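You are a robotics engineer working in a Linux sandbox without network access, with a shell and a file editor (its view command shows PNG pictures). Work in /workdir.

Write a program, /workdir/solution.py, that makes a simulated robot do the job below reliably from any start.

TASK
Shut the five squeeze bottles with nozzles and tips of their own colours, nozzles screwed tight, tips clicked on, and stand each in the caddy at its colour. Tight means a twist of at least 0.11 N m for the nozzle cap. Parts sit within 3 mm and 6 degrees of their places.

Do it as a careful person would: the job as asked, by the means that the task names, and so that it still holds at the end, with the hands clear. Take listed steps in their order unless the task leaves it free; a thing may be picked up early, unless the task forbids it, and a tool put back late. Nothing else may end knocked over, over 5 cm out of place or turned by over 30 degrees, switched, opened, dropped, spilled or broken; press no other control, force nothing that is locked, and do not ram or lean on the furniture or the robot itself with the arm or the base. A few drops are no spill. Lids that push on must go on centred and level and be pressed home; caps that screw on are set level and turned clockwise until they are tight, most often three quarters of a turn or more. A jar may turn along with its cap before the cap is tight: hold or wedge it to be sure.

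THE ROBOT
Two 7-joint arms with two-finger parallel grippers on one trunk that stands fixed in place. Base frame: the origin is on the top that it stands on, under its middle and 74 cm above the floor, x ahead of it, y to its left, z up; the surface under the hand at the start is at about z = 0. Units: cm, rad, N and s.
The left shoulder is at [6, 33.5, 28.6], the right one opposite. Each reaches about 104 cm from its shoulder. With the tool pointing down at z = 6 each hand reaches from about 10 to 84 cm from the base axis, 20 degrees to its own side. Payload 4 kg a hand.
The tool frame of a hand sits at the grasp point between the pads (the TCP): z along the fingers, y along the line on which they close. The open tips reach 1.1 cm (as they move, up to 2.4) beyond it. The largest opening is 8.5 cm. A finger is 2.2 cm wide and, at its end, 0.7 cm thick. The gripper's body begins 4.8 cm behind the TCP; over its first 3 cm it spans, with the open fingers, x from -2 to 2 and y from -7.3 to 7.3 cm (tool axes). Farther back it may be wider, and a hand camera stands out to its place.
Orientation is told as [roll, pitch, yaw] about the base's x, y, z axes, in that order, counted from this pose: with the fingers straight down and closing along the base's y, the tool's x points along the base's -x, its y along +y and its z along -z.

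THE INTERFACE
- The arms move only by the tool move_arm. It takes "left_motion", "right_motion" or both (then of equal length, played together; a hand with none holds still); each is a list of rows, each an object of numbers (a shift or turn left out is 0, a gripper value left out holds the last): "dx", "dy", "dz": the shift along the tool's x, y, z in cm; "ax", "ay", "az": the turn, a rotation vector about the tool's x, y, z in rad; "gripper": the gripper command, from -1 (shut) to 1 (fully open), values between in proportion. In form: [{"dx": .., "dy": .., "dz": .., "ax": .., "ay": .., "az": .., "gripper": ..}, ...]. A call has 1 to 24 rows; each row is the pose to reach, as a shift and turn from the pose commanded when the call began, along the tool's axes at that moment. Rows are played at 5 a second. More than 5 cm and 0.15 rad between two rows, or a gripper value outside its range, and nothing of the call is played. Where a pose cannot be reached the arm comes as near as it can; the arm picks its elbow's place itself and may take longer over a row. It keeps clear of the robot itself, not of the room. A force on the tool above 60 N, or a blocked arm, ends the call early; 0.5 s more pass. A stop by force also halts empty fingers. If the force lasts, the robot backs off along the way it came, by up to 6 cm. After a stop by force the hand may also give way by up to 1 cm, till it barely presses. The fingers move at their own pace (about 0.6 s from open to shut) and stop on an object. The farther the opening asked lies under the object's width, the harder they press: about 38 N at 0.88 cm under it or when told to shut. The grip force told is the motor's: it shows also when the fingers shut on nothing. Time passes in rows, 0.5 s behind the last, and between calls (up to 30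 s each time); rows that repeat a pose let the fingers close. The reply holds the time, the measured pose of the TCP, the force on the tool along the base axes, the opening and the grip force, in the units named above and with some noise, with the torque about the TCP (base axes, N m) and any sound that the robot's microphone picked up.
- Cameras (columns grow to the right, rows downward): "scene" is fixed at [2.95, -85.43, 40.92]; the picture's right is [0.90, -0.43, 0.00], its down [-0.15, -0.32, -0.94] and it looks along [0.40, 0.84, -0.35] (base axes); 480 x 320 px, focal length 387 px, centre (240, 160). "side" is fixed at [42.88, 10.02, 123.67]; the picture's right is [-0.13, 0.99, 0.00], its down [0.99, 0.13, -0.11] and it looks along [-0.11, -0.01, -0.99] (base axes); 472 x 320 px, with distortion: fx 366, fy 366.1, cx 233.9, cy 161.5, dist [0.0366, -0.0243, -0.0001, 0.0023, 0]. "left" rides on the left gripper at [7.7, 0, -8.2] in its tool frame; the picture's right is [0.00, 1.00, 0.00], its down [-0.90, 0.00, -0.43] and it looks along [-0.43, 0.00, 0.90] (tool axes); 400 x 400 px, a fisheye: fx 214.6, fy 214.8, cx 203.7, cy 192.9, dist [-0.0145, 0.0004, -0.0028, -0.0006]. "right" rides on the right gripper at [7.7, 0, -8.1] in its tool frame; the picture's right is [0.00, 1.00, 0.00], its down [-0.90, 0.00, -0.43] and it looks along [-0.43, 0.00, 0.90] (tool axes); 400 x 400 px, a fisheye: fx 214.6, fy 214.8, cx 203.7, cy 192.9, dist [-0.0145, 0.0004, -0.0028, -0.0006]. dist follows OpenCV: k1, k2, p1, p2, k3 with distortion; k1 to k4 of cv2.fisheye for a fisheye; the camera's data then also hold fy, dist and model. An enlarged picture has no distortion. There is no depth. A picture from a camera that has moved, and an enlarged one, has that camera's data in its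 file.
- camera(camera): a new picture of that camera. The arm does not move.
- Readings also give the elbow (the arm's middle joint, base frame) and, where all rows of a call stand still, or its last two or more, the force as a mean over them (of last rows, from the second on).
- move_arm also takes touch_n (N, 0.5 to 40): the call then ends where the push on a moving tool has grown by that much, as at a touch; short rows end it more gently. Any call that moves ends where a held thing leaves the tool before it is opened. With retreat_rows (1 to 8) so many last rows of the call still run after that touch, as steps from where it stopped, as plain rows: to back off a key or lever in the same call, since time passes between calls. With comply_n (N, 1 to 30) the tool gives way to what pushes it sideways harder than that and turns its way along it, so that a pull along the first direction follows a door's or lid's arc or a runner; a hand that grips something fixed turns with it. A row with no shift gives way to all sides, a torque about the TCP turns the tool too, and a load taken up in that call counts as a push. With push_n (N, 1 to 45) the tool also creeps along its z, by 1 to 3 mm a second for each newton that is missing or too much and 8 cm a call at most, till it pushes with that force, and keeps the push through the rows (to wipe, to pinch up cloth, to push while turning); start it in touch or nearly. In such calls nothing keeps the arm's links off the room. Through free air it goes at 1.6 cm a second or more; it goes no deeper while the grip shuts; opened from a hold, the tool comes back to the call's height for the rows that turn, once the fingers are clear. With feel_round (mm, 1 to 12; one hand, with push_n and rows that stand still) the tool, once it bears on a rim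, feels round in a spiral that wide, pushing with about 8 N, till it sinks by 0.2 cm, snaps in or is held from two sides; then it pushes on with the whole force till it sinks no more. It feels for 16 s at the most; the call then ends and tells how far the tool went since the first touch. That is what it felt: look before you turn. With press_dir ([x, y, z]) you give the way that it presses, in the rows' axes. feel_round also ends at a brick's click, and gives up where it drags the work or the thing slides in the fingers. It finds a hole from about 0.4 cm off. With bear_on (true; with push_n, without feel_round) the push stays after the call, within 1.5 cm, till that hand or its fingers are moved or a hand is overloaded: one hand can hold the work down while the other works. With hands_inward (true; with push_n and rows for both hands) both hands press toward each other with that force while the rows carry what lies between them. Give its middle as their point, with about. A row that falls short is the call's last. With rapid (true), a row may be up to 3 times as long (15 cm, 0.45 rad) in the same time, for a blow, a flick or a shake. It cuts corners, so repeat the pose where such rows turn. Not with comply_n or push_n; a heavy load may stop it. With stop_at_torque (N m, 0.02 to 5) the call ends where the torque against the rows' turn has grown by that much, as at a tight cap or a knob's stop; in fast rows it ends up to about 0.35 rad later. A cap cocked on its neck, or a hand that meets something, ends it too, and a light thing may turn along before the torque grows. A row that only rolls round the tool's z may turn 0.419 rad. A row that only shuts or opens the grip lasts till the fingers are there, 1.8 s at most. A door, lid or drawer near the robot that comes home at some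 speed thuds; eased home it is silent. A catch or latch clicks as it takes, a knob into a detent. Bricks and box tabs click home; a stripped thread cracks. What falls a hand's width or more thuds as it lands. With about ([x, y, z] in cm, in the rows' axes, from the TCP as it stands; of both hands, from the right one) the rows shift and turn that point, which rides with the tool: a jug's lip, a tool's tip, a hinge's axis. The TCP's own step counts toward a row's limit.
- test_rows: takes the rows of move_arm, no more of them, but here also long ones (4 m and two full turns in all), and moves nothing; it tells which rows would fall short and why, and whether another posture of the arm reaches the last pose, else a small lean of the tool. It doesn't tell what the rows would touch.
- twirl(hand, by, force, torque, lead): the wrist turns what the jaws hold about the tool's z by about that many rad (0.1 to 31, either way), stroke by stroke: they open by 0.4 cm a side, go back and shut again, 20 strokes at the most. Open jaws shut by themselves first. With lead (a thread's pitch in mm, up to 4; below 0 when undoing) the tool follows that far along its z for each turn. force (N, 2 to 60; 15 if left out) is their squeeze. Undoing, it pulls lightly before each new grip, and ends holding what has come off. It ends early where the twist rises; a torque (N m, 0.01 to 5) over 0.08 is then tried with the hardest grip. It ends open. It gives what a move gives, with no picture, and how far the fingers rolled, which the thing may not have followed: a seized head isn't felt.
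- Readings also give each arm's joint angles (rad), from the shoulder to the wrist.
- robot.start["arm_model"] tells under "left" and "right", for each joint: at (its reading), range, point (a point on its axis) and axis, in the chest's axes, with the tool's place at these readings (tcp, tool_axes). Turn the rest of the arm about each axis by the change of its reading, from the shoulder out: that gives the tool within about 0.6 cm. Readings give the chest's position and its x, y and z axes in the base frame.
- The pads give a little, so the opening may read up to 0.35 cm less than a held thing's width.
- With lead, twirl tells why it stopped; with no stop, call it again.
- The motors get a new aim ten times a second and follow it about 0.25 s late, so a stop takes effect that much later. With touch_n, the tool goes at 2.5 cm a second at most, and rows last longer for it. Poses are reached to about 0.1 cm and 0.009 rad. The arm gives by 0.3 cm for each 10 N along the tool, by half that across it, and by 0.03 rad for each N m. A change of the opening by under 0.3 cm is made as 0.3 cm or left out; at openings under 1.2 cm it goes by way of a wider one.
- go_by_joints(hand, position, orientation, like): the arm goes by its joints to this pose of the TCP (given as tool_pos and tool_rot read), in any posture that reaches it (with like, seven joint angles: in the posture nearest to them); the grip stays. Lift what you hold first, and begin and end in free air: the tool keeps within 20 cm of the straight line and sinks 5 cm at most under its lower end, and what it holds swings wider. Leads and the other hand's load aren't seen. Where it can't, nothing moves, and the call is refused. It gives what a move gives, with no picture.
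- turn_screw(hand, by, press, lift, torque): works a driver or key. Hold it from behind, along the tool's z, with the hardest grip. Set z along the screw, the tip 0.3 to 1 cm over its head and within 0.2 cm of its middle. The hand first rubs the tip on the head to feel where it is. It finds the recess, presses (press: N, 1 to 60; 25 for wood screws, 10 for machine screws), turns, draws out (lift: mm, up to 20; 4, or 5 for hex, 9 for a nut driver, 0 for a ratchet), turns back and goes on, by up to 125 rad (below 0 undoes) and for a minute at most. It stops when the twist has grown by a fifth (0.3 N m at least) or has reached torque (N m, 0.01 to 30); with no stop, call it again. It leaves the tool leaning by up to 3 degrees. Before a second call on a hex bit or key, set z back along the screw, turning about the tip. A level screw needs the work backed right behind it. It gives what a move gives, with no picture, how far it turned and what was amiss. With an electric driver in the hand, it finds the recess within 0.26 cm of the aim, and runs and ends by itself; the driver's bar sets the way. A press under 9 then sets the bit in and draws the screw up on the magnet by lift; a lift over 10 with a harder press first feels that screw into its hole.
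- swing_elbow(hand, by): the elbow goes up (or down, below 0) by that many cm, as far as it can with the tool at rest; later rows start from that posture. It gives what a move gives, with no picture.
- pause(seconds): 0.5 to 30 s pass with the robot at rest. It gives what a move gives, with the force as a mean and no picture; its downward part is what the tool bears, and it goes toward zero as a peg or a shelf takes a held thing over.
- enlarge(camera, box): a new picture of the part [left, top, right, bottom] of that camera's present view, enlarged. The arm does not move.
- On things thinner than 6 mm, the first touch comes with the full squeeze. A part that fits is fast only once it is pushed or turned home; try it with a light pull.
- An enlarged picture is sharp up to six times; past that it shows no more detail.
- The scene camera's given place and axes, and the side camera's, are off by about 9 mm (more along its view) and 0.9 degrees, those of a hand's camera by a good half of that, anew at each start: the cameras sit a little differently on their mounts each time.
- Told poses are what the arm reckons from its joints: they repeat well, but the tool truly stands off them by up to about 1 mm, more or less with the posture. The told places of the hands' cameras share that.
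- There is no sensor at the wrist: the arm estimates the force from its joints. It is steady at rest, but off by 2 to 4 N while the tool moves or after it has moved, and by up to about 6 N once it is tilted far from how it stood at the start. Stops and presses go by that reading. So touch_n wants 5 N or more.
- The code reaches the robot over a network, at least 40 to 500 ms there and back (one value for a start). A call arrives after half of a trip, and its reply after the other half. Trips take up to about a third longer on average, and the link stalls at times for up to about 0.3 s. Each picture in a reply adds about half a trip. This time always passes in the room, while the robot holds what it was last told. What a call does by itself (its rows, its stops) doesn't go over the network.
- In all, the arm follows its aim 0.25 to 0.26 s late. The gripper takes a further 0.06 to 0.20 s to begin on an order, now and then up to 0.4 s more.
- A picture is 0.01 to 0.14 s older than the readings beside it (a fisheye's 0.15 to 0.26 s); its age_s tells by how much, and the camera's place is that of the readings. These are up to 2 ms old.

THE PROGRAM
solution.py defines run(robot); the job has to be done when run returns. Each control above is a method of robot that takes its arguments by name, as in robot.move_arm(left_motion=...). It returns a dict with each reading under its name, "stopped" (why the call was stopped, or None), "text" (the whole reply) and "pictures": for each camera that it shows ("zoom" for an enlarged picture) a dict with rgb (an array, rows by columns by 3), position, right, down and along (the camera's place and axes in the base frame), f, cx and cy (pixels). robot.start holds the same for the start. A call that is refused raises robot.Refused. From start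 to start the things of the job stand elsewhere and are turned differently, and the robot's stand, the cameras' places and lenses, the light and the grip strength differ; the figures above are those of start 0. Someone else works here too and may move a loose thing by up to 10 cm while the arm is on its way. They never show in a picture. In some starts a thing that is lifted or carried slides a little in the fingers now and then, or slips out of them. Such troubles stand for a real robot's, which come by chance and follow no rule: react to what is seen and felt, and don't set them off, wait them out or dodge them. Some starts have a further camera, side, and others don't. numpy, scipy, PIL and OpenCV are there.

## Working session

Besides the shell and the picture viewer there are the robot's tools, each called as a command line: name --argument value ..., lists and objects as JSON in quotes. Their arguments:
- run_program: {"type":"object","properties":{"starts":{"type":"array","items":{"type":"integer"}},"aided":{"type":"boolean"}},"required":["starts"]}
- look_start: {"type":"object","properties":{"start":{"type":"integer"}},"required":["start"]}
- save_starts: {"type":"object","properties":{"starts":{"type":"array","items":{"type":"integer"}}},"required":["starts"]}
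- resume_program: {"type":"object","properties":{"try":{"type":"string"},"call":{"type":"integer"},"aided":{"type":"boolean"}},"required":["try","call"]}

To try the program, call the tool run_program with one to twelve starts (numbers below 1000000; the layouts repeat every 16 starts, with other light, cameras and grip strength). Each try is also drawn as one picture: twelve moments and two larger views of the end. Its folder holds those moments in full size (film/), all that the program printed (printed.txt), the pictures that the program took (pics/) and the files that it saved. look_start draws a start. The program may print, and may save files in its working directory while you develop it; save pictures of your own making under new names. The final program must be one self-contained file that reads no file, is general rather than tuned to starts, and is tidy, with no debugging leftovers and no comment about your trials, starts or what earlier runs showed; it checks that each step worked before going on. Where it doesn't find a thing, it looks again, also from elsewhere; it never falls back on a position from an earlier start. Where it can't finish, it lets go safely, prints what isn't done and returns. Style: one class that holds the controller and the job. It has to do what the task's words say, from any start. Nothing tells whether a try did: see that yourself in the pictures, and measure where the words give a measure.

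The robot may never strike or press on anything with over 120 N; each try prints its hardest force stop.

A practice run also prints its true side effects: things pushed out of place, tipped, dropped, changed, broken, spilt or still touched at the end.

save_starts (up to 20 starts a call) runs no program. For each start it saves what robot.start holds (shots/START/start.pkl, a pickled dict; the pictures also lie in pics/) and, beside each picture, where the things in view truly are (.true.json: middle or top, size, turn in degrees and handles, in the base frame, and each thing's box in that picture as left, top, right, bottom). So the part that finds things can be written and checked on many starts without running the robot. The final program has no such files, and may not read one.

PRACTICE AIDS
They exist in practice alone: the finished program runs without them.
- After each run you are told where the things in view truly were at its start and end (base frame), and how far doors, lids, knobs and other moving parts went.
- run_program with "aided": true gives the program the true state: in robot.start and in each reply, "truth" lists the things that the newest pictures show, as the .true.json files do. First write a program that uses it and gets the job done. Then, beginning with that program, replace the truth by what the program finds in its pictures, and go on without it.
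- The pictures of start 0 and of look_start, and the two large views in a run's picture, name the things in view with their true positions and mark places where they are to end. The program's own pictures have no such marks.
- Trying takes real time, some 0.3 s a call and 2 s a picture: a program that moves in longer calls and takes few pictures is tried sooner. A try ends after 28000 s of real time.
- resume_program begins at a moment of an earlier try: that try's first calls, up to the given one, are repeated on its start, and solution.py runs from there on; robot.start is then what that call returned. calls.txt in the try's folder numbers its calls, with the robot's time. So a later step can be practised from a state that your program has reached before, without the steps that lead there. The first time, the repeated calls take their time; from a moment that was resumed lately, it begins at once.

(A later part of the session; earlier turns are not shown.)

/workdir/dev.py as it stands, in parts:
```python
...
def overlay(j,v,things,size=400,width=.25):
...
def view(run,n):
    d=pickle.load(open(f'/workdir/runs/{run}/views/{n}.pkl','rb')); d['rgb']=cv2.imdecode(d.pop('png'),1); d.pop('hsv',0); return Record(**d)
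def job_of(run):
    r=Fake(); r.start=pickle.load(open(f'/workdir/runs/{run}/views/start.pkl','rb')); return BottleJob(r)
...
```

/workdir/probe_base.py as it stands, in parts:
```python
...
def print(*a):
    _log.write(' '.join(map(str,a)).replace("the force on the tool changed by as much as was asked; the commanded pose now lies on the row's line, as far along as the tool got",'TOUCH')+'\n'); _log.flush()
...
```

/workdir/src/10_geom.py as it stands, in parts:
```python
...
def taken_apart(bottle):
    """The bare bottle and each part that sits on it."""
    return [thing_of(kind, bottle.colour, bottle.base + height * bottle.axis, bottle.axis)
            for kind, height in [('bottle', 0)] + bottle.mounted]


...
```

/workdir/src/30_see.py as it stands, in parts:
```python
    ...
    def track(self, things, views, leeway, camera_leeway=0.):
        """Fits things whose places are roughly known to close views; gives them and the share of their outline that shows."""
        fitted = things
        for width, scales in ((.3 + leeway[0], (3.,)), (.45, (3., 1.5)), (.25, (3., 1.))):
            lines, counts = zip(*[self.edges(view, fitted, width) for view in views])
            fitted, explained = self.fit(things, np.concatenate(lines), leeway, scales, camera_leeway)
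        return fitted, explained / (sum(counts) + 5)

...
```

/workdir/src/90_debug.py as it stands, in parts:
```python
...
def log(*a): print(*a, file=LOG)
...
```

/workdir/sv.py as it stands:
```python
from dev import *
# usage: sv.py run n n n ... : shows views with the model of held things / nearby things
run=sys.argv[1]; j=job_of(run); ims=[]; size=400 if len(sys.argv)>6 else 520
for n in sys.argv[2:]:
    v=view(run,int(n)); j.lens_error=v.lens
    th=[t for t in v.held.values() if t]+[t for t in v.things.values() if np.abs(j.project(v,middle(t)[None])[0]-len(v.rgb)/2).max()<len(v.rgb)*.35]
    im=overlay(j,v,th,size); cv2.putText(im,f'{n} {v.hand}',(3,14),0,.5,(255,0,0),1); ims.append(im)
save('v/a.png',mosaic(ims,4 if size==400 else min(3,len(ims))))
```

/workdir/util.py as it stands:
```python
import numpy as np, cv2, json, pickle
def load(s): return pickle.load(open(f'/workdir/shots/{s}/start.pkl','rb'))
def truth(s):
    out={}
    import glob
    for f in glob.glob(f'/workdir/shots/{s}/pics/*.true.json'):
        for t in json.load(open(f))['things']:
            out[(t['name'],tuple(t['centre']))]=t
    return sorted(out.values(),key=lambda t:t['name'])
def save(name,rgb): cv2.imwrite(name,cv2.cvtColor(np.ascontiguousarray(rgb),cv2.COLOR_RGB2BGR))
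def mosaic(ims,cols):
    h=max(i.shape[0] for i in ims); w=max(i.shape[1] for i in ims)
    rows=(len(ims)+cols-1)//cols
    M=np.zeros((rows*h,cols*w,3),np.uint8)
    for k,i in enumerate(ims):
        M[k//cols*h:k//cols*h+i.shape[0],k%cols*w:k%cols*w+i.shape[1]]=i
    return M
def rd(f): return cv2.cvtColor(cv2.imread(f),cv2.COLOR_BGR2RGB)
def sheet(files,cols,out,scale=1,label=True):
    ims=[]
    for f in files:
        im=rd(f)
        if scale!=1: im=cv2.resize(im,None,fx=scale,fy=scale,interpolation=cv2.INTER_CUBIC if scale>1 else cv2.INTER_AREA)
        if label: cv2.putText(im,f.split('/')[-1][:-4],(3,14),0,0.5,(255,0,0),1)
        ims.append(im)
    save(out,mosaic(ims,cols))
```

run_program --starts '[2,8,5,0]' --aided true

```text
start 2: the program ran to its end; ended at 533 s after 353 calls; force stops 0; side effects: sq teal is still touched; picture: runs/021_start2/film.png
truly, at the start (base frame, cm): bottle caddy middle [35.8, 9.0, 2.1], turned -90.0 degrees; squeeze bottle middle [39.3, 43.5, 6.4], turned -67.0 degrees; squeeze bottle middle [28.4, 60.3, 5.5], turned 160.0 degrees; squeeze bottle middle [37.7, 34.4, 6.4], turned -8.0 degrees; squeeze bottle middle [28.1, 27.5, 6.4], turned 95.0 degrees; squeeze bottle middle [18.1, 32.9, 5.5], turned -102.0 degrees; nozzle cap middle [52.2, -17.1, 1.4], turned -136.0 degrees; tip cap middle [27.8, 11.0, 0.7], turned 30.0 degrees; nozzle cap middle [46.8, -24.9, 2.3], turned -113.0 degrees; tip cap middle [38.7, -44.0, 0.7], turned -97.0 degrees; nozzle cap middle [37.3, -17.2, 2.3], turned 37.0 degrees; tip cap middle [17.7, -12.5, 0.7], turned 48.0 degrees; nozzle cap middle [43.5, 3.1, 1.4], turned 161.0 degrees; tip cap middle [25.3, -18.2, 1.6], turned 40.0 degrees; nozzle cap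 middle [47.4, -31.7, 2.3], turned 19.0 degrees; tip cap middle [24.1, -33.8, 1.6], turned 79.0 degrees
truly, at the end (base frame, cm): bottle caddy middle [35.8, 9.0, 2.1], turned -90.0 degrees; squeeze bottle middle [39.3, 43.5, 6.4], turned -67.0 degrees; squeeze bottle middle [28.4, 60.3, 5.5], turned 160.0 degrees; squeeze bottle middle [37.7, 34.4, 6.4], turned -8.0 degrees; squeeze bottle middle [33.8, 35.5, 30.8], turned 97.0 degrees; squeeze bottle middle [18.1, 32.9, 5.5], turned -102.0 degrees; nozzle cap middle [52.2, -17.1, 1.4], turned -136.0 degrees; tip cap middle [27.8, 11.0, 0.7], turned 30.0 degrees; nozzle cap middle [46.8, -24.9, 2.3], turned -113.0 degrees; tip cap middle [38.7, -44.0, 0.7], turned -97.0 degrees; nozzle cap middle [37.3, -17.2, 2.3], turned 37.0 degrees; tip cap middle [17.7, -12.5, 0.7], turned 48.0 degrees; nozzle cap middle [33.8, 35.5, 36.9], turned -44.0 degrees; tip cap middle [33.8, 35.4, 38.8], turned -44.0 degrees; nozzle cap middle [47.4, -31.7, 2.3], turned 19.0 degrees; tip cap middle [24.1, -33.8, 1.6], turned 79.0 degrees
teal: the teal tip is not on the bottle
EXC RuntimeError('too many setbacks')
clock 532 calls 353 cpu 33

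start 8: the program ran to its end; ended at 453 s after 294 calls; force stops 0; side effects: sq teal tip is still touched; picture: runs/021_start8/film.png
truly, at the start (base frame, cm): bottle caddy middle [37.7, -11.1, 2.1], turned 89.0 degrees; squeeze bottle middle [39.8, 24.3, 6.4], turned -70.0 degrees; squeeze bottle middle [14.4, 28.5, 5.5], turned 172.0 degrees; squeeze bottle middle [40.2, 17.1, 6.4], turned 31.0 degrees; squeeze bottle middle [33.8, 13.9, 6.4], turned 84.0 degrees; squeeze bottle middle [27.0, 18.8, 6.4], turned 172.0 degrees; nozzle cap middle [52.4, -38.6, 1.4], turned 82.0 degrees; tip cap middle [16.3, -49.9, 0.7], turned 54.0 degrees; nozzle cap middle [21.4, -37.4, 1.4], turned 51.0 degrees; tip cap middle [37.8, -65.7, 0.7], turned -146.0 degrees; nozzle cap middle [34.9, -45.9, 2.3], turned 61.0 degrees; tip cap middle [30.0, -25.2, 0.7], turned -147.0 degrees; nozzle cap middle [42.3, -42.8, 2.3], turned -176.0 degrees; tip cap middle [47.6, -23.4, 0.7], turned -27.0 degrees; nozzle cap middle [28.7, -63.4, 1.1], turned 98.0 degrees; tip cap middle [26.4, -49.9, 1.6], turned -22.0 degrees
truly, at the end (base frame, cm): bottle caddy middle [37.7, -11.1, 2.1], turned 89.0 degrees; squeeze bottle middle [39.8, 24.3, 6.4], turned -70.0 degrees; squeeze bottle middle [14.4, 28.5, 5.5], turned 172.0 degrees; squeeze bottle middle [40.2, 17.1, 6.4], turned 31.0 degrees; squeeze bottle middle [27.1, -3.9, 5.5], turned 89.0 degrees; squeeze bottle middle [27.0, 18.8, 6.4], turned 172.0 degrees; nozzle cap middle [52.4, -38.6, 1.4], turned 82.0 degrees; tip cap middle [16.3, -49.9, 0.7], turned 54.0 degrees; nozzle cap middle [21.4, -37.4, 1.4], turned 51.0 degrees; tip cap middle [37.8, -65.7, 0.7], turned -146.0 degrees; nozzle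 cap middle [34.6, -45.7, 2.3], turned 150.0 degrees; tip cap middle [30.0, -25.2, 0.7], turned -147.0 degrees; nozzle cap middle [27.1, -3.9, 11.7], turned -43.0 degrees; tip cap middle [27.1, -3.9, 13.5], turned -46.0 degrees; nozzle cap middle [28.7, -63.4, 1.1], turned 98.0 degrees; tip cap middle [26.3, -50.2, 1.5], turned -112.0 degrees
EXC TypeError("can't multiply sequence by non-int of type 'numpy.bool'")
clock 453 calls 294 cpu 32

start 5: the program ran to its end; ended at 293 s after 198 calls; force stops 0; side effects: sq teal is still touched; picture: runs/021_start5/film.png
truly, at the start (base frame, cm): bottle caddy middle [26.6, -5.1, 2.1], turned 5.0 degrees; squeeze bottle middle [33.2, 30.2, 6.4], turned -76.0 degrees; squeeze bottle middle [18.7, 34.3, 6.4], turned 112.0 degrees; squeeze bottle middle [31.9, 22.7, 6.4], turned -101.0 degrees; squeeze bottle middle [30.6, 7.1, 5.5], turned -56.0 degrees; squeeze bottle middle [22.8, 27.0, 6.4], turned -111.0 degrees; nozzle cap middle [28.6, -15.9, 1.4], turned -153.0 degrees; tip cap middle [14.2, -14.2, 0.7], turned 72.0 degrees; nozzle cap middle [41.6, -39.5, 2.3], turned -22.0 degrees; tip cap middle [41.3, -34.0, 1.6], turned 18.0 degrees; nozzle cap middle [28.1, -40.3, 2.3], turned 104.0 degrees; tip cap middle [18.7, -43.9, 1.6], turned 90.0 degrees; nozzle cap middle [36.2, -30.8, 2.3], turned -36.0 degrees; tip cap middle [19.6, -33.7, 1.6], turned 96.0 degrees; nozzle cap middle [38.8, -52.6, 1.4], turned -160.0 degrees; tip cap middle [26.6, -45.5, 1.6], turned -23.0 degrees
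truly, at the end (base frame, cm): bottle caddy middle [26.6, -5.1, 2.1], turned 5.0 degrees; squeeze bottle middle [33.2, 30.2, 6.4], turned -76.0 degrees; squeeze bottle middle [18.7, 34.3, 6.4], turned 112.0 degrees; squeeze bottle middle [31.9, 22.7, 6.4], turned -101.0 degrees; squeeze bottle middle [31.1, -9.9, 25.3], turned -35.0 degrees; squeeze bottle middle [22.8, 27.0, 6.4], turned -111.0 degrees; nozzle cap middle [28.6, -15.9, 1.4], turned -153.0 degrees; tip cap middle [14.2, -14.2, 0.7], turned 72.0 degrees; nozzle cap middle [41.5, -39.8, 2.3], turned -109.0 degrees; tip cap middle [41.2, -33.7, 1.5], turned 107.0 degrees; nozzle cap middle [27.7, -40.3, 2.3], turned -173.0 degrees; tip cap middle [18.4, -43.9, 1.5], turned 178.0 degrees; nozzle cap middle [31.8, -8.3, 31.8], turned -105.0 degrees; tip cap middle [19.3, -33.7, 1.5], turned -176.0 degrees; nozzle cap middle [38.8, -52.6, 1.4], turned -160.0 degrees; tip cap middle [26.5, -45.8, 1.5], turned -112.0 degrees
teal: the teal nozzle is not tight yet
EXC RuntimeError('too many setbacks')
clock 292 calls 198 cpu 27

start 0: the program ran to its end; ended at 457 s after 238 calls; force stops 0; side effects: sq teal is still touched; picture: runs/021_start0/film.png
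truly, at the start (base frame, cm): bottle caddy middle [37.5, 9.9, 2.1], turned -85.0 degrees; squeeze bottle middle [40.8, 45.3, 6.4], turned 97.0 degrees; squeeze bottle middle [19.3, 63.0, 2.1], turned 59.0 degrees; squeeze bottle middle [40.6, 37.6, 6.4], turned 74.0 degrees; squeeze bottle middle [18.9, 24.1, 5.5], turned 79.0 degrees; squeeze bottle middle [29.8, 40.0, 6.4], turned -105.0 degrees; nozzle cap middle [45.6, -21.9, 2.3], turned 100.0 degrees; tip cap middle [42.0, -6.7, 0.6], turned 109.0 degrees; nozzle cap middle [35.1, -41.2, 1.4], turned -33.0 degrees; tip cap middle [46.5, 0.3, 0.7], turned -171.0 degrees; nozzle cap middle [39.8, -15.9, 2.3], turned 134.0 degrees; tip cap middle [25.8, -41.2, 0.7], turned -6.0 degrees; nozzle cap middle [43.5, -38.1, 1.4], turned -82.0 degrees; tip cap middle [56.4, -15.7, 0.7], turned -36.0 degrees; nozzle cap middle [27.9, 4.2, 1.4], turned -110.0 degrees; tip cap middle [56.0, -24.0, 0.7], turned 5.0 degrees
truly, at the end (base frame, cm): bottle caddy middle [37.5, 9.9, 2.1], turned -85.0 degrees; squeeze bottle middle [40.8, 45.3, 6.4], turned 97.0 degrees; squeeze bottle middle [19.3, 63.0, 2.1], turned 59.0 degrees; squeeze bottle middle [40.6, 37.6, 6.4], turned 74.0 degrees; squeeze bottle middle [33.8, 35.7, 30.5], turned 51.0 degrees; squeeze bottle middle [29.8, 40.0, 6.4], turned -105.0 degrees; nozzle cap middle [45.3, -22.0, 2.3], turned -170.0 degrees; tip cap middle [42.0, -6.7, 0.6], turned 109.0 degrees; nozzle cap middle [35.1, -41.2, 1.4], turned -33.0 degrees; tip cap middle [46.5, 0.3, 0.7], turned -171.0 degrees; nozzle cap middle [39.5, -16.2, 2.3], turned -137.0 degrees; tip cap middle [25.8, -41.2, 0.7], turned -6.0 degrees; nozzle cap middle [34.3, 36.7, 36.5], turned -58.0 degrees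; tip cap middle [37.9, -13.4, 1.5], turned 146.0 degrees; nozzle cap middle [27.9, 4.2, 1.4], turned -110.0 degrees; tip cap middle [56.0, -24.0, 0.7], turned 5.0 degrees
teal: the teal nozzle is not tight yet
EXC AttributeError("'NoneType' object has no attribute 'kind'")
clock 456 calls 238 cpu 26
```

```bash
cd /workdir; cat > lg.sh <<'E'
#!/bin/bash
# lg.sh RUN [from-pattern] [max lines]
sed -n "/${2:-finish}/,\$p" runs/$1/log.txt | grep -vE '   travel |make_way|  found' | sed -E 's/ +/ /g; s/\[ /[/g' | cut -c1-${4:-260} | head -${3:-80}
E
chmod +x lg.sh; ./lg.sh 021_start8 ' mount' 100
```

```text
191s #141 mount [nozzle, 10.25], teal
191s #141 choose_grasp -> {hand=right pose=<[43.32 -42.76 3.45] x[-1. -0.08 0. ] z[0. 0. -1.]> width=2.80 cost=0.58 opening=4.40}
205s #148 examine -> n:teal [44.23 -42.66 2.3 ] [-1. -0.08 0. ] err [-0.06 -0.02 0. ] tilt 90
208s #151 examine -> n:teal [44.24 -42.67 2.3 ] [-1. -0.08 0. ] err [-0.05 -0.02 0. ] tilt 90
208s #151 choose_grasp -> {hand=right pose=<[43.37 -42.73 3.45] x[-1. -0.08 0. ] z[0. 0. -1.]> width=2.80 cost=0.21 opening=4.40}
209s #152 feel -> 0.06
213s #153 close_on -> True
 fit v24 share 0.78 n moved [0. 0.05 -0.02] 1.6deg
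 fit v26 share 0.70 b moved [-0.06 0.02 -0.08] 5.6deg n moved [0.09 -0.06 0.11] 0.7deg
229s #162 look_with_both -> [[b:teal [30.74 -9.82 20.05] [0.06 -0.04 1. ] err [-0.03 0.05 0.14] tilt 1, n:teal [31.02 -9.97 32.71] [0.01 0.04 1. ] err [0.14 -0.1 0.11] tilt 4], [v25, v26]]
 fit v28 share 0.71 b moved [0.06 -0.01 0.07] 0.6deg n moved [0.01 0.05 0.03] 1.6deg
233s #168 look_with_both -> [[b:teal [30.85 -9.85 20.11] [0.05 -0.04 1. ] err [0.02 0.04 0.2 ] tilt 1, n:teal [31.4 -10.26 31.57] [0.08 -0.06 1. ] err [0.15 -0.08 0.16] tilt 2], [v27, v28]]
236s #172 feel -> 0.70
 fit v30 share 0.68 b moved [-0.07 0.02 -0.04] 1.3deg n moved [-0.05 -0.02 -0.02] 1.0deg
240s #174 look_with_both -> [[b:teal [30.69 -9.75 19.85] [0.07 -0.05 1. ] err [-0.04 -0.02 0.23] tilt 0, n:teal [31.49 -10.36 32.77] [0.05 -0.03 1. ] err [0.08 -0.02 0.07] tilt 1], [v29, v30]]
 fit v32 share 0.71 b moved [0.08 -0.07 -0.02] 2.1deg n moved [0.04 -0.06 0.05] 0.3deg
243s #179 look_with_both -> [[b:teal [30.91 -9.91 19.83] [0.04 -0.03 1. ] err [0.01 -0.06 0.22] tilt 0, n:teal [31.51 -10.42 31.39] [0.06 -0.04 1. ] err [0.14 -0.09 0.19] tilt 2], [v31, v32]]
 fit v34 share 0.69 b moved [-0.01 0. 0. ] 0.4deg n moved [-0.03 0.02 -0.02] 1.1deg
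249s #186 look_with_both -> [[b:teal [30.86 -9.91 19.83] [0.04 -0.03 1. ] err [0.01 -0.06 0.22] tilt 0, n:teal [31.29 -10.16 31.33] [0.06 -0.04 1. ] err [0.11 -0.05 0.13] tilt 1], [v33, v34]]
 fit v36 share 0.72 b moved [0.09 -0.06 -0. ] 2.4deg n moved [0. 0.02 0.02] 0.3deg
252s #191 look_with_both -> [[b:teal [31.11 -10.07 19.82] [0.01 -0.01 1. ] err [0.06 -0.1 0.22] tilt 0, n:teal [31.35 -10.18 31.39] [0.05 -0.03 1. ] err [0.04 -0.05 0.08] tilt 1], [v35, v36]]
258s #199 feel -> 0.09
264s #202 screw_on 
 fit v38 share 0.75 b moved [-0.27 0.16 0.07] 2.5deg n moved [-0.13 0.1 -0.08] 1.3deg
272s #207 look_with_both -> [[b:teal [30.64 -9.8 19.88] [0.05 -0.03 1. ] err [-0.2 0.16 0.27] tilt 0, n:teal [31.05 -10.04 29.97] [0.01 0.02 1. ] err [-0.03 0.1 0.07] tilt 0], [v37, v38]]
276s #212 feel -> 0.07
279s #213 close_on -> True
284s #215 ** move_arm 8 None None [31.25, -10.08, 32.04] [0.6, 0.2, 8.2] [-0.18, -0.32, -0.02]
340s #216 ** twirl None the twist at the wrist rose to the torque asked for 10.559 [31.21, -9.93, 31.56] [-0.4, -0.2, 0.7] [-0.26, 0.25, -0.2]
 fit v40 share 0.79 b moved [0.17 -0.12 0.04] 3.5deg n moved [0.04 0.21 -0.61] 3.1deg
342s #218 look_with_both -> [[b:teal [30.96 -10.17 19.96] [0.02 0.03 1. ] err [-0.05 -0.11 0.25] tilt 1, n:teal [31.22 -9.9 29.54] [0.01 0.02 1. ] err [0.04 -0.06 0.24] tilt 1], [v39, v40]]
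344s #222 mount [tip, 12.55], teal
344s #222 choose_grasp -> {hand=right pose=<[47.69 -23.53 2.6 ] x[-0.89 0.46 0. ] z[0. -0. -1.]> width=1.30 cost=0.87 opening=2.90}
360s #229 examine -> t:teal [46.78 -23.02 0.65] [0.89 -0.45 0. ] err [0.03 -0.04 -0.05] tilt 90
362s #232 examine -> t:teal [46.78 -23.02 0.65] [0.89 -0.45 0. ] err [0.03 -0.05 -0.05] tilt 90
362s #232 choose_grasp -> {hand=right pose=<[47.83 -23.55 2.6 ] x[-0.89 0.45 0. ] z[0. -0. -1.]> width=1.30 cost=0.38 opening=2.90}
364s #233 feel -> 0.06
367s #234 close_on -> True
 fit v43 share 0.69 t moved [0.01 -0. 0.01] 3.8deg
 fit v45 share 0.75 b moved [-0.12 0.03 -0.07] 3.7deg n moved [-0. -0.1 -0.19] 0.5deg t moved [-0.07 -0.1 0.13] 3.1deg
388s #244 look_with_both -> [[b:teal [30.69 -10.01 20.1 ] [0.06 -0.02 1. ] err [-0.18 -0.11 0.19] tilt 1, n:teal [31.13 -10.07 29.67] [0.02 0.02 1. ] err [-0.03 -0.13 0.17] tilt 1, t:teal [31.08 -9.93 35.56] [-0.02 -0.01 1. ] err [-0.15 -0.03 0.11] tilt 4], [v
 fit v47 share 0.76 b moved [-0.06 0.02 0.02] 1.7deg n moved [-0.13 0.12 -0.13] 3.8deg t moved [0.02 0.03 0.01] 1.4deg
392s #249 look_with_both -> [[b:teal [30.51 -9.92 20.14] [0.08 -0.03 1. ] err [-0.23 -0.09 0.21] tilt 1, n:teal [31.18 -10.12 29.66] [0.01 0.03 1. ] err [0. -0.16 0.16] tilt 1, t:teal [31.21 -9.94 34.22] [0.01 0.04 1. ] err [-0.08 -0. 0.17] tilt 6], [v46, v47]
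395s #253 feel -> 0.20
402s #256 set_aside 
 fit v49 share 0.82 b moved [0.15 -0.05 0.07] 3.9deg n moved [-0.24 0.25 -0. ] 4.6deg t moved [-0.4 0.36 0.08] 5.5deg
410s #261 look_with_both -> [[b:teal [30.88 -10.19 20.19] [0.04 0.01 1. ] err [-0.03 -0.11 0.29] tilt 2, n:teal [31.18 -10.01 29.79] [0.02 0. 1. ] err [0.01 -0.1 0.29] tilt 2, t:teal [31.26 -9.99 32.71] [0.01 0.02 1. ] err [-0.03 -0.17 0.26] tilt 2], [v48, v49
414s #267 feel -> 0.04
418s #268 close_on -> True
422s #271 put_down right
 fit v50 share 0.81 b moved [0.1 -0.04 -0.01] 1.0deg
431s #278 feel -> 0.12
433s #279 feel -> 1.50
435s #280 release right, 9
438s #282 press_tip teal
438s #282 choose_grasp -> {hand=right pose=<[27.07 -3.98 12.36] x[0.97 -0.26 0. ] z[-0. -0. -1.]> width=2.80 cost=0.07 opening=4.40}
441s #286 examine -> b:teal [26.94 -3.97 0. ] [0. 0. 1.] [9.7, 12.55] err [-0.16 -0.07 0. ] tilt 0
444s #289 examine -> b:teal [26.95 -3.97 0. ] [0. 0. 1.] [9.7, 12.55] err [-0.15 -0.07 0. ] tilt 0
444s #289 choose_grasp -> {hand=right pose=<[26.93 -3.96 12.35] x[0.97 -0.26 0. ] z[0. 0. -1.]> width=2.80 cost=0.08 opening=4.40}
448s #293 feel -> 0.73
Traceback (most recent call last):
 File "solution.py", line 1918, in run
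 try: MAIN(job)
 ~~~~^^^^^
 File "solution.py", line 1925, in MAIN
 job.finish(job.order()[0])
 ~~~~~~~~~~^^^^^^^^^^^^^^^^
 File "solution.py", line 1854, in g
 try: r = f(self, *a, **k)
 ~^^^^^^^^^^^^^^^
 File "solution.py", line 1785, in finish
 self.advance(colour)
 ~~~~~~~~~~~~^^^^^^^^
 File "solution.py", line 1908, in advance
 try: _advance(self, colour)
 ~~~~~~~~^^^^^^^^^^^^^^
 File "solution.py", line 1754, in advance
 self.press_tip(colour)
 ~~~~~~~~~~~~~~^^^^^^^^
 File "solution.py", line 1854, in g
 try: r = f(self, *a, **k)
 ~^^^^^^^^^^^^^^^
 File "solution.py", line 1649, in press_tip
 for force in (14, 22, 30, 38, 45) * present:
 ~~~~~~~~~~~~~~~~~~~~~^~~~~~~~~
TypeError: can't multiply sequence by non-int of type 'numpy.bool'
```

```bash
cd /workdir && ./lg.sh 021_start5 ' mount' 100; echo; ./lg.sh 021_start0 ' mount' 60
```

```text
194s #138 mount [nozzle, 10.25], teal
194s #138 choose_grasp -> {hand=right pose=<[35.62 -30.35 3.65] x[-0.81 0.52 0.26] z[-0.22 0.14 -0.97]> width=2.80 cost=0.94 opening=4.40}
201s #143 examine -> n:teal [34.5 -29.65 2.3 ] [0.85 -0.53 0. ] err [-0. 0.09 0. ] tilt 90
204s #146 examine -> n:teal [34.5 -29.64 2.3 ] [0.85 -0.53 0. ] err [-0. 0.1 0. ] tilt 90
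204s #146 choose_grasp -> {hand=right pose=<[35.58 -30.31 3.65] x[-0.82 0.51 0.26] z[-0.22 0.14 -0.97]> width=2.80 cost=0.72 opening=4.40}
205s #147 feel -> 0.07
209s #148 close_on -> True
 fit v24 share 0.75 n moved [0.05 0.02 -0.03] 0.6deg
 fit v26 share 0.68 b moved [0.1 -0.06 0.06] 2.4deg n moved [0.02 -0.03 0.11] 4.0deg
228s #155 look_with_both -> [[b:teal [31.27 -10.06 20.12] [-0.03 -0.01 1. ] err [0.09 0.02 0.21] tilt 0, n:teal [31.08 -9.96 32.62] [0.06 -0.03 1. ] err [-0.1 0.07 0.12] tilt 1], [v25, v26]]
 fit v28 share 0.68 b moved [0.03 -0.02 0. ] 0.5deg n moved [0.07 -0.1 -0.08] 2.3deg
232s #161 look_with_both -> [[b:teal [31.25 -10.08 20.12] [-0.02 -0.01 1. ] err [0.12 -0.01 0.21] tilt 0, n:teal [31.03 -10.28 31.59] [-0.05 0.03 1. ] err [0.02 -0.02 -0.02] tilt 4], [v27, v28]]
 fit v30 share 0.71 b moved [0.01 -0.01 -0. ] 0.5deg n moved [0. 0.01 -0.04] 0.3deg
239s #169 look_with_both -> [[b:teal [31.31 -10.09 20.12] [-0.03 -0. 1. ] err [0.14 -0.02 0.21] tilt 0, n:teal [30.95 -10.13 31.67] [-0.03 -0.02 1. ] err [0. -0.07 -0.03] tilt 3], [v29, v30]]
242s #173 feel -> 0.05
248s #176 screw_on 
 fit v32 share 0.76 b moved [-0.59 0.24 -0.25] 11.1deg n moved [0.01 0.02 -0.34] 2.2deg
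254s #180 look_with_both -> [[b:teal [29.85 -9.58 19.94] [0.15 -0.07 0.99] err [-0.32 0.15 -0.03] tilt 1, n:teal [30.92 -10.13 30.04] [0.01 -0.01 1. ] err [-0.07 0.05 -0.16] tilt 1], [v31, v32]]
261s #188 feel -> 0.07
264s #189 close_on -> True
269s #191 ** move_arm 8 None None [31.52, -10.22, 31.95] [-1.7, 0.6, 8.3] [0.17, -0.37, 0.09]
287s #192 ** twirl None the grip shut on nothing 0.0 [31.57, -11.26, 31.89] [-0.1, -0.3, 0.0] [-0.04, 0.24, 0.01]
 fit v34 share 0.36 b moved [0.09 0.09 -0.09] 12.5deg n moved [-0.22 0.01 0.79] 2.2deg
290s #194 look_with_both -> [[b:teal [29.79 -10.45 19.9 ] [0.19 0.15 0.97] err [-0.28 0.24 -0.06] tilt 15, n:teal [31.24 -10.28 30.81] [0.12 -0.05 0.99] err [-0.32 -2.08 0.99] tilt 15], [v33, v34]]
!! SETBACK the teal nozzle is not tight yet
292s #198 recover 
292s #198 screw_on 
!! SETBACK the right hand cannot reach the top of the bottle
Traceback (most recent call last):
 File "solution.py", line 1908, in advance
 try: _advance(self, colour)
 ~~~~~~~~^^^^^^^^^^^^^^
 File "solution.py", line 1746, in advance
 self.screw_on()
 ~~~~~~~~~~~~~^^
 File "solution.py", line 1854, in g
 try: r = f(self, *a, **k)
 ~^^^^^^^^^^^^^^^
 File "solution.py", line 1607, in screw_on
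 self.grasp_top()
 ~~~~~~~~~~~~~~^^
 File "solution.py", line 1599, in grasp_top
 pose, width, parts = self.reach_for_top()
 ~~~~~~~~~~~~~~~~~~^^
 File "solution.py", line 1583, in reach_for_top
 raise Setback('the right hand cannot reach the top of the bottle')
<run_path>.Setback: the right hand cannot reach the top of the bottle

During handling of the above exception, another exception occurred:

Traceback (most recent call last):
 File "solution.py", line 1918, in run
 try: MAIN(job)
 ~~~~^^^^^
 File "solution.py", line 1925, in MAIN
 job.finish(job.order()[0])
 ~~~~~~~~~~^^^^^^^^^^^^^^^^
 File "solution.py", line 1854, in g
 try: r = f(self, *a, **k)
 ~^^^^^^^^^^^^^^^
 File "solution.py", line 1785, in finish
 self.advance(colour)
 ~~~~~~~~~~~~^^^^^^^^
 File "solution.py", line 1911, in advance
 if STATE.setbacks > MAX_SETBACKS: raise RuntimeError('too many setbacks')
 ^^^^^^^^^^^^^^^^^^^^^^^^^^^^^^^^^^^^^^^
RuntimeError: too many setbacks


197s #135 mount [nozzle, 10.25], teal
197s #135 choose_grasp -> {hand=right pose=<[43.42 -36.97 2.55] x[-0.13 0.99 0. ] z[0. -0. -1.]> width=2.80 cost=0.69 opening=4.40}
210s #142 examine -> n:teal [43.25 -36.12 1.4 ] [0.13 -0.99 0. ] err [0.02 -0. 0. ] tilt 90
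213s #145 examine -> n:teal [43.24 -36.12 1.4 ] [0.13 -0.99 0. ] err [0.01 0. 0. ] tilt 90
213s #145 choose_grasp -> {hand=right pose=<[43.37 -37.03 2.55] x[-0.13 0.99 0. ] z[0. -0. -1.]> width=2.80 cost=0.39 opening=4.40}
215s #146 feel -> 0.11
219s #147 close_on -> True
 fit v24 share 0.78 n moved [-0.07 0.01 -0.08] 0.4deg
 fit v26 share 0.64 b moved [0.08 0.13 -0.03] 2.6deg n moved [0.04 0.02 0.06] 0.3deg
240s #157 look_with_both -> [[b:teal [30.99 -9.87 20.13] [0.01 -0.02 1. ] err [-0.03 0.03 0.23] tilt 0, n:teal [30.68 -9.94 32.6 ] [-0.01 -0. 1. ] err [-0.04 0.06 0.1 ] tilt 1], [v25, v26]]
 fit v28 share 0.68 b moved [0.05 -0.1 -0.05] 1.8deg n moved [0.1 -0. -0. ] 0.3deg
244s #162 look_with_both -> [[b:teal [31.05 -10.11 20.09] [0.01 0.01 1. ] err [0. -0.04 0.19] tilt 0, n:teal [31.21 -10.1 31.68] [0.01 -0.01 1. ] err [0.03 0.08 0.08] tilt 1], [v27, v28]]
 fit v30 share 0.71 b moved [-0.05 0.02 -0.01] 0.4deg n moved [-0.03 -0.01 -0.07] 0.0deg
248s #167 look_with_both -> [[b:teal [30.97 -10.11 20.08] [0.02 0.02 1. ] err [-0.04 -0.02 0.18] tilt 0, n:teal [31.15 -9.95 31.58] [0.01 0.01 1. ] err [-0.03 0.06 0.08] tilt 1], [v29, v30]]
251s #171 feel -> 0.09
258s #174 screw_on 
 fit v32 share 0.75 b moved [-0.23 0.33 0.01] 5.8deg n moved [-0.13 0.01 -0.12] 0.4deg
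268s #179 look_with_both -> [[b:teal [30.43 -9.36 20.05] [0.08 -0.07 0.99] err [-0.24 0.27 0.12] tilt 0, n:teal [30.99 -9.89 30.14] [0.02 0.01 1. ] err [-0.08 0.12 0.04] tilt 0], [v31, v32]]
273s #185 feel -> 0.10
276s #186 close_on -> True
281s #188 ** move_arm 8 None None [31.36, -10.11, 32.18] [2.0, 1.8, 8.4] [-0.1, -0.4, 0.14]
349s #189 ** twirl None the twist at the wrist rose to the torque asked for 10.716 [31.45, -9.71, 32.14] [0.4, -0.8, 1.1] [0.19, 0.17, 0.07]
 fit v34 share 0.61 b moved [0.18 -0.27 -0.06] 7.7deg n moved [-0.12 0.56 -0.44] 8.3deg
352s #191 look_with_both -> [[b:teal [30.8 -10.2 19.98] [0.04 0.06 1. ] err [-0.1 0.03 0.17] tilt 4, n:teal [31.22 -9.34 29.82] [-0.01 -0.18 0.98] err [-0.11 -0.09 0.29] tilt 4], [v33, v34]]
!! SETBACK the teal nozzle is not tight yet
355s #195 recover 
358s #197 screw_on 
 fit v36 share 0.77 b moved [-0.15 0.05 0.01] 4.6deg n moved [0.03 0.01 -0.66] 0.5deg
366s #201 look_with_both -> [[b:teal [30.27 -10.1 20.01] [0.12 0.05 0.99] err [-0.19 0.07 0.17] tilt 4, n:teal [31.18 -9.57 29.55] [0.04 0.05 1. ] err [-0.03 0.14 0.04] tilt 4], [v35, v36]]
372s #207 feel -> 0.04
375s #208 close_on -> True
380s #210 ** move_arm 8 None None [31.56, -9.38, 31.81] [0.1, 1.6, 4.9] [0.11, -0.11, 0.39]
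403s #211 ** twirl None the twist at the wrist rose to the torque asked for 0.017 [31.48, -9.41, 31.98] [-0.2, -0.6, -0.7] [0.11, 0.04, 0.05]
 fit v38 share 0.81 b moved [0.15 -0.14 -0.16] 7.2deg n moved [-0.1 0.64 -0.74] 7.4deg
405s #213 look_with_both -> [[b:teal [30.62 -10.79 19.9 ] [0.07 0.17 0.98] err [-0.09 0.02 0.01] tilt 11, n:teal [31.38 -9.13 29.46] [0.09 0.17 0.98] err [-0.04 0.12 0.02] tilt 11], [v37, v38]]
408s #217 mount [tip, 12.55], teal
408s #217 choose_grasp -> None
408s #217 rearrange [tip, teal]
408s #217 choose_grasp -> {hand=right pose=<[56.16 -16.11 2.81] x[-0.52 -0.69 -0.5 ] z[0.3 0.4 -0.87]> width=1.90 cost=2.87 opening=3.50}
422s #224 examine -> t:teal [55.7 -15.09 0.65] [0.81 -0.59 0. ] err [0.06 0.04 -0.05] tilt 90
425s #227 examine -> t:teal [55.72 -15.09 0.65] [0.81 -0.59 0. ] err [0.08 0.04 -0.05] tilt 90
425s #227 choose_grasp -> {hand=right pose=<[56.19 -16.05 2.81] x[-0.51 -0.7 -0.5 ] z[0.3 0.4 -0.87]> width=1.90 cost=2.58 opening=3.50}
427s #228 feel -> 0.09
430s #229 close_on -> True
 fit v41 share 0.83 t moved [0.04 0.01 -0.04] 0.8deg
434s #233 put_down right, False
#235 !! the teal tip slipped out of the right hand
Traceback (most recent call last):
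 File "solution.py", line 1918, in run
 try: MAIN(job)
 ~~~~^^^^^
 File "solution.py", line 1925, in MAIN
 job.finish(job.order()[0])
 ~~~~~~~~~~^^^^^^^^^^^^^^^^
 File "solution.py", line 1854, in g
 try: r = f(self, *a, **k)
 ~^^^^^^^^^^^^^^^
 File "solution.py", line 1785, in finish
 self.advance(colour)
 ~~~~~~~~~~~~^^^^^^^^
```

```bash
cd /workdir && export OMP_NUM_THREADS=1 OPENBLAS_NUM_THREADS=1 && python sv.py 021_start5 25 26 31 32 33 34
```

```text
(no output)
```

View /workdir/v/a.png

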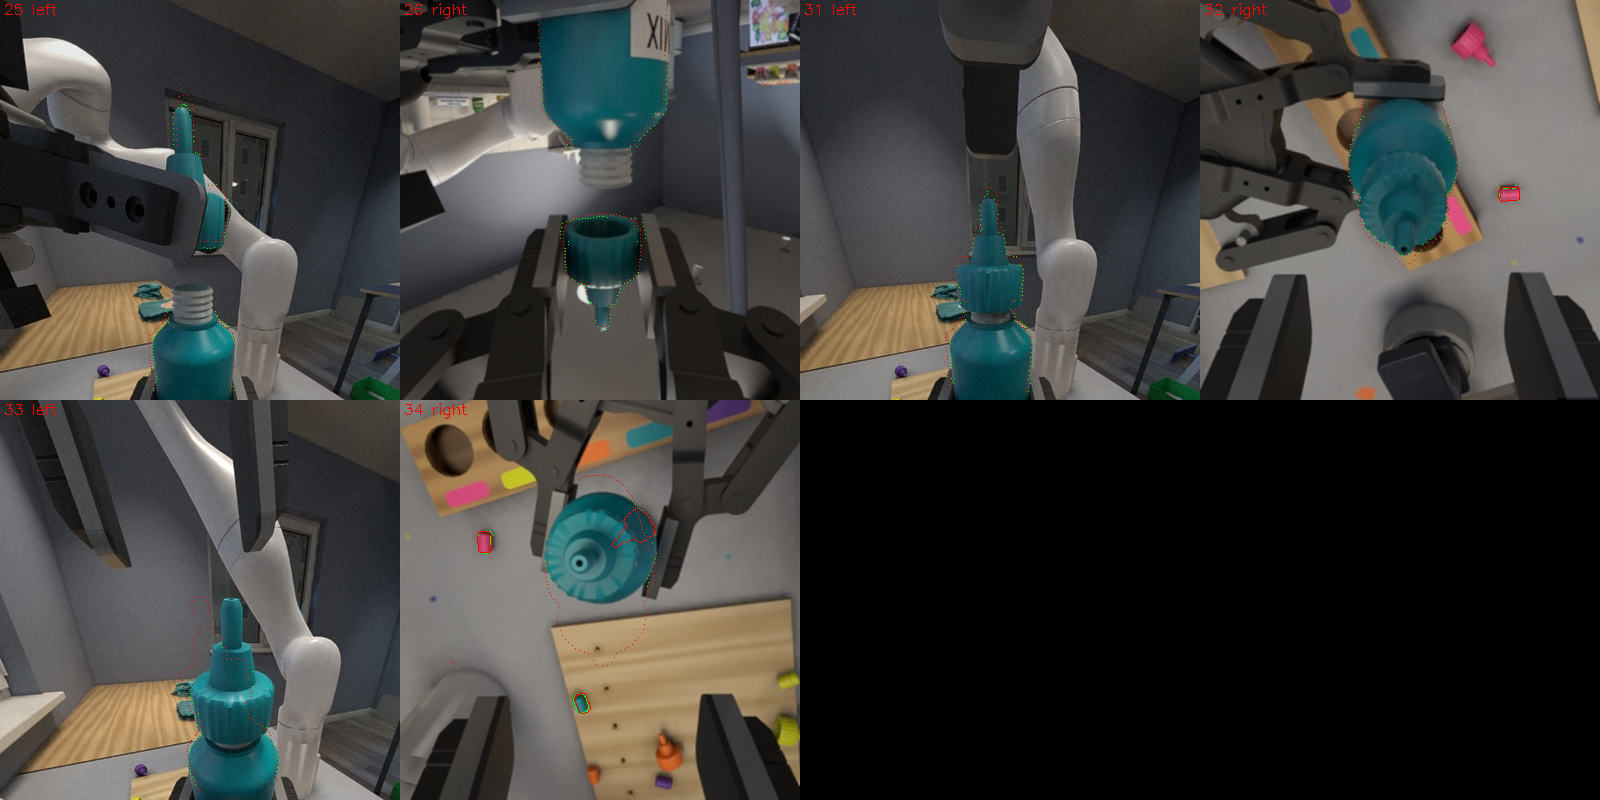

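```bash
cd /workdir && export OMP_NUM_THREADS=1 OPENBLAS_NUM_THREADS=1 && cat > t24.py <<'E'
from dev import *
run='021_start5'; j=job_of(run); V=[view(run,n) for n in (31,32)]; j.lens_error=V[0].lens
print([u for u in V[1].truth if np.linalg.norm(np.array(u['centre'])-[31,-10,28])<8])
ims=[]
for run,ns in (('021_start5',(31,32)),('021_start8',(25,26)),('021_start0',(31,32))):
  j=job_of(run); V=[view(run,n) for n in ns]; j.lens_error=V[0].lens
  th=taken_apart(V[0].held['left'])+([V[0].held['right']] if V[0].held['right'] else [])
  f,sh=j.track(th,V,(.4,.12),.12)
  ims+=[overlay(j,v,f,640) for v in V]
save('v/a.png',mosaic(ims[:4],2))
E
python t24.py
```

```text
[{'name': 'squeeze bottle', 'centre': [31.0, -10.1, 25.4], 'size': [4.2, 4.2, 11.0], 'yaw': -41.0, 'tilt': 1, 'foot_top_z': [19.9, 31.0]}, {'name': 'nozzle cap', 'centre': [31.0, -10.2, 32.2], 'size': [2.8, 2.8, 4.0], 'yaw': -44.0, 'tilt': 1, 'foot_top_z': [30.2, 34.2]}]
```

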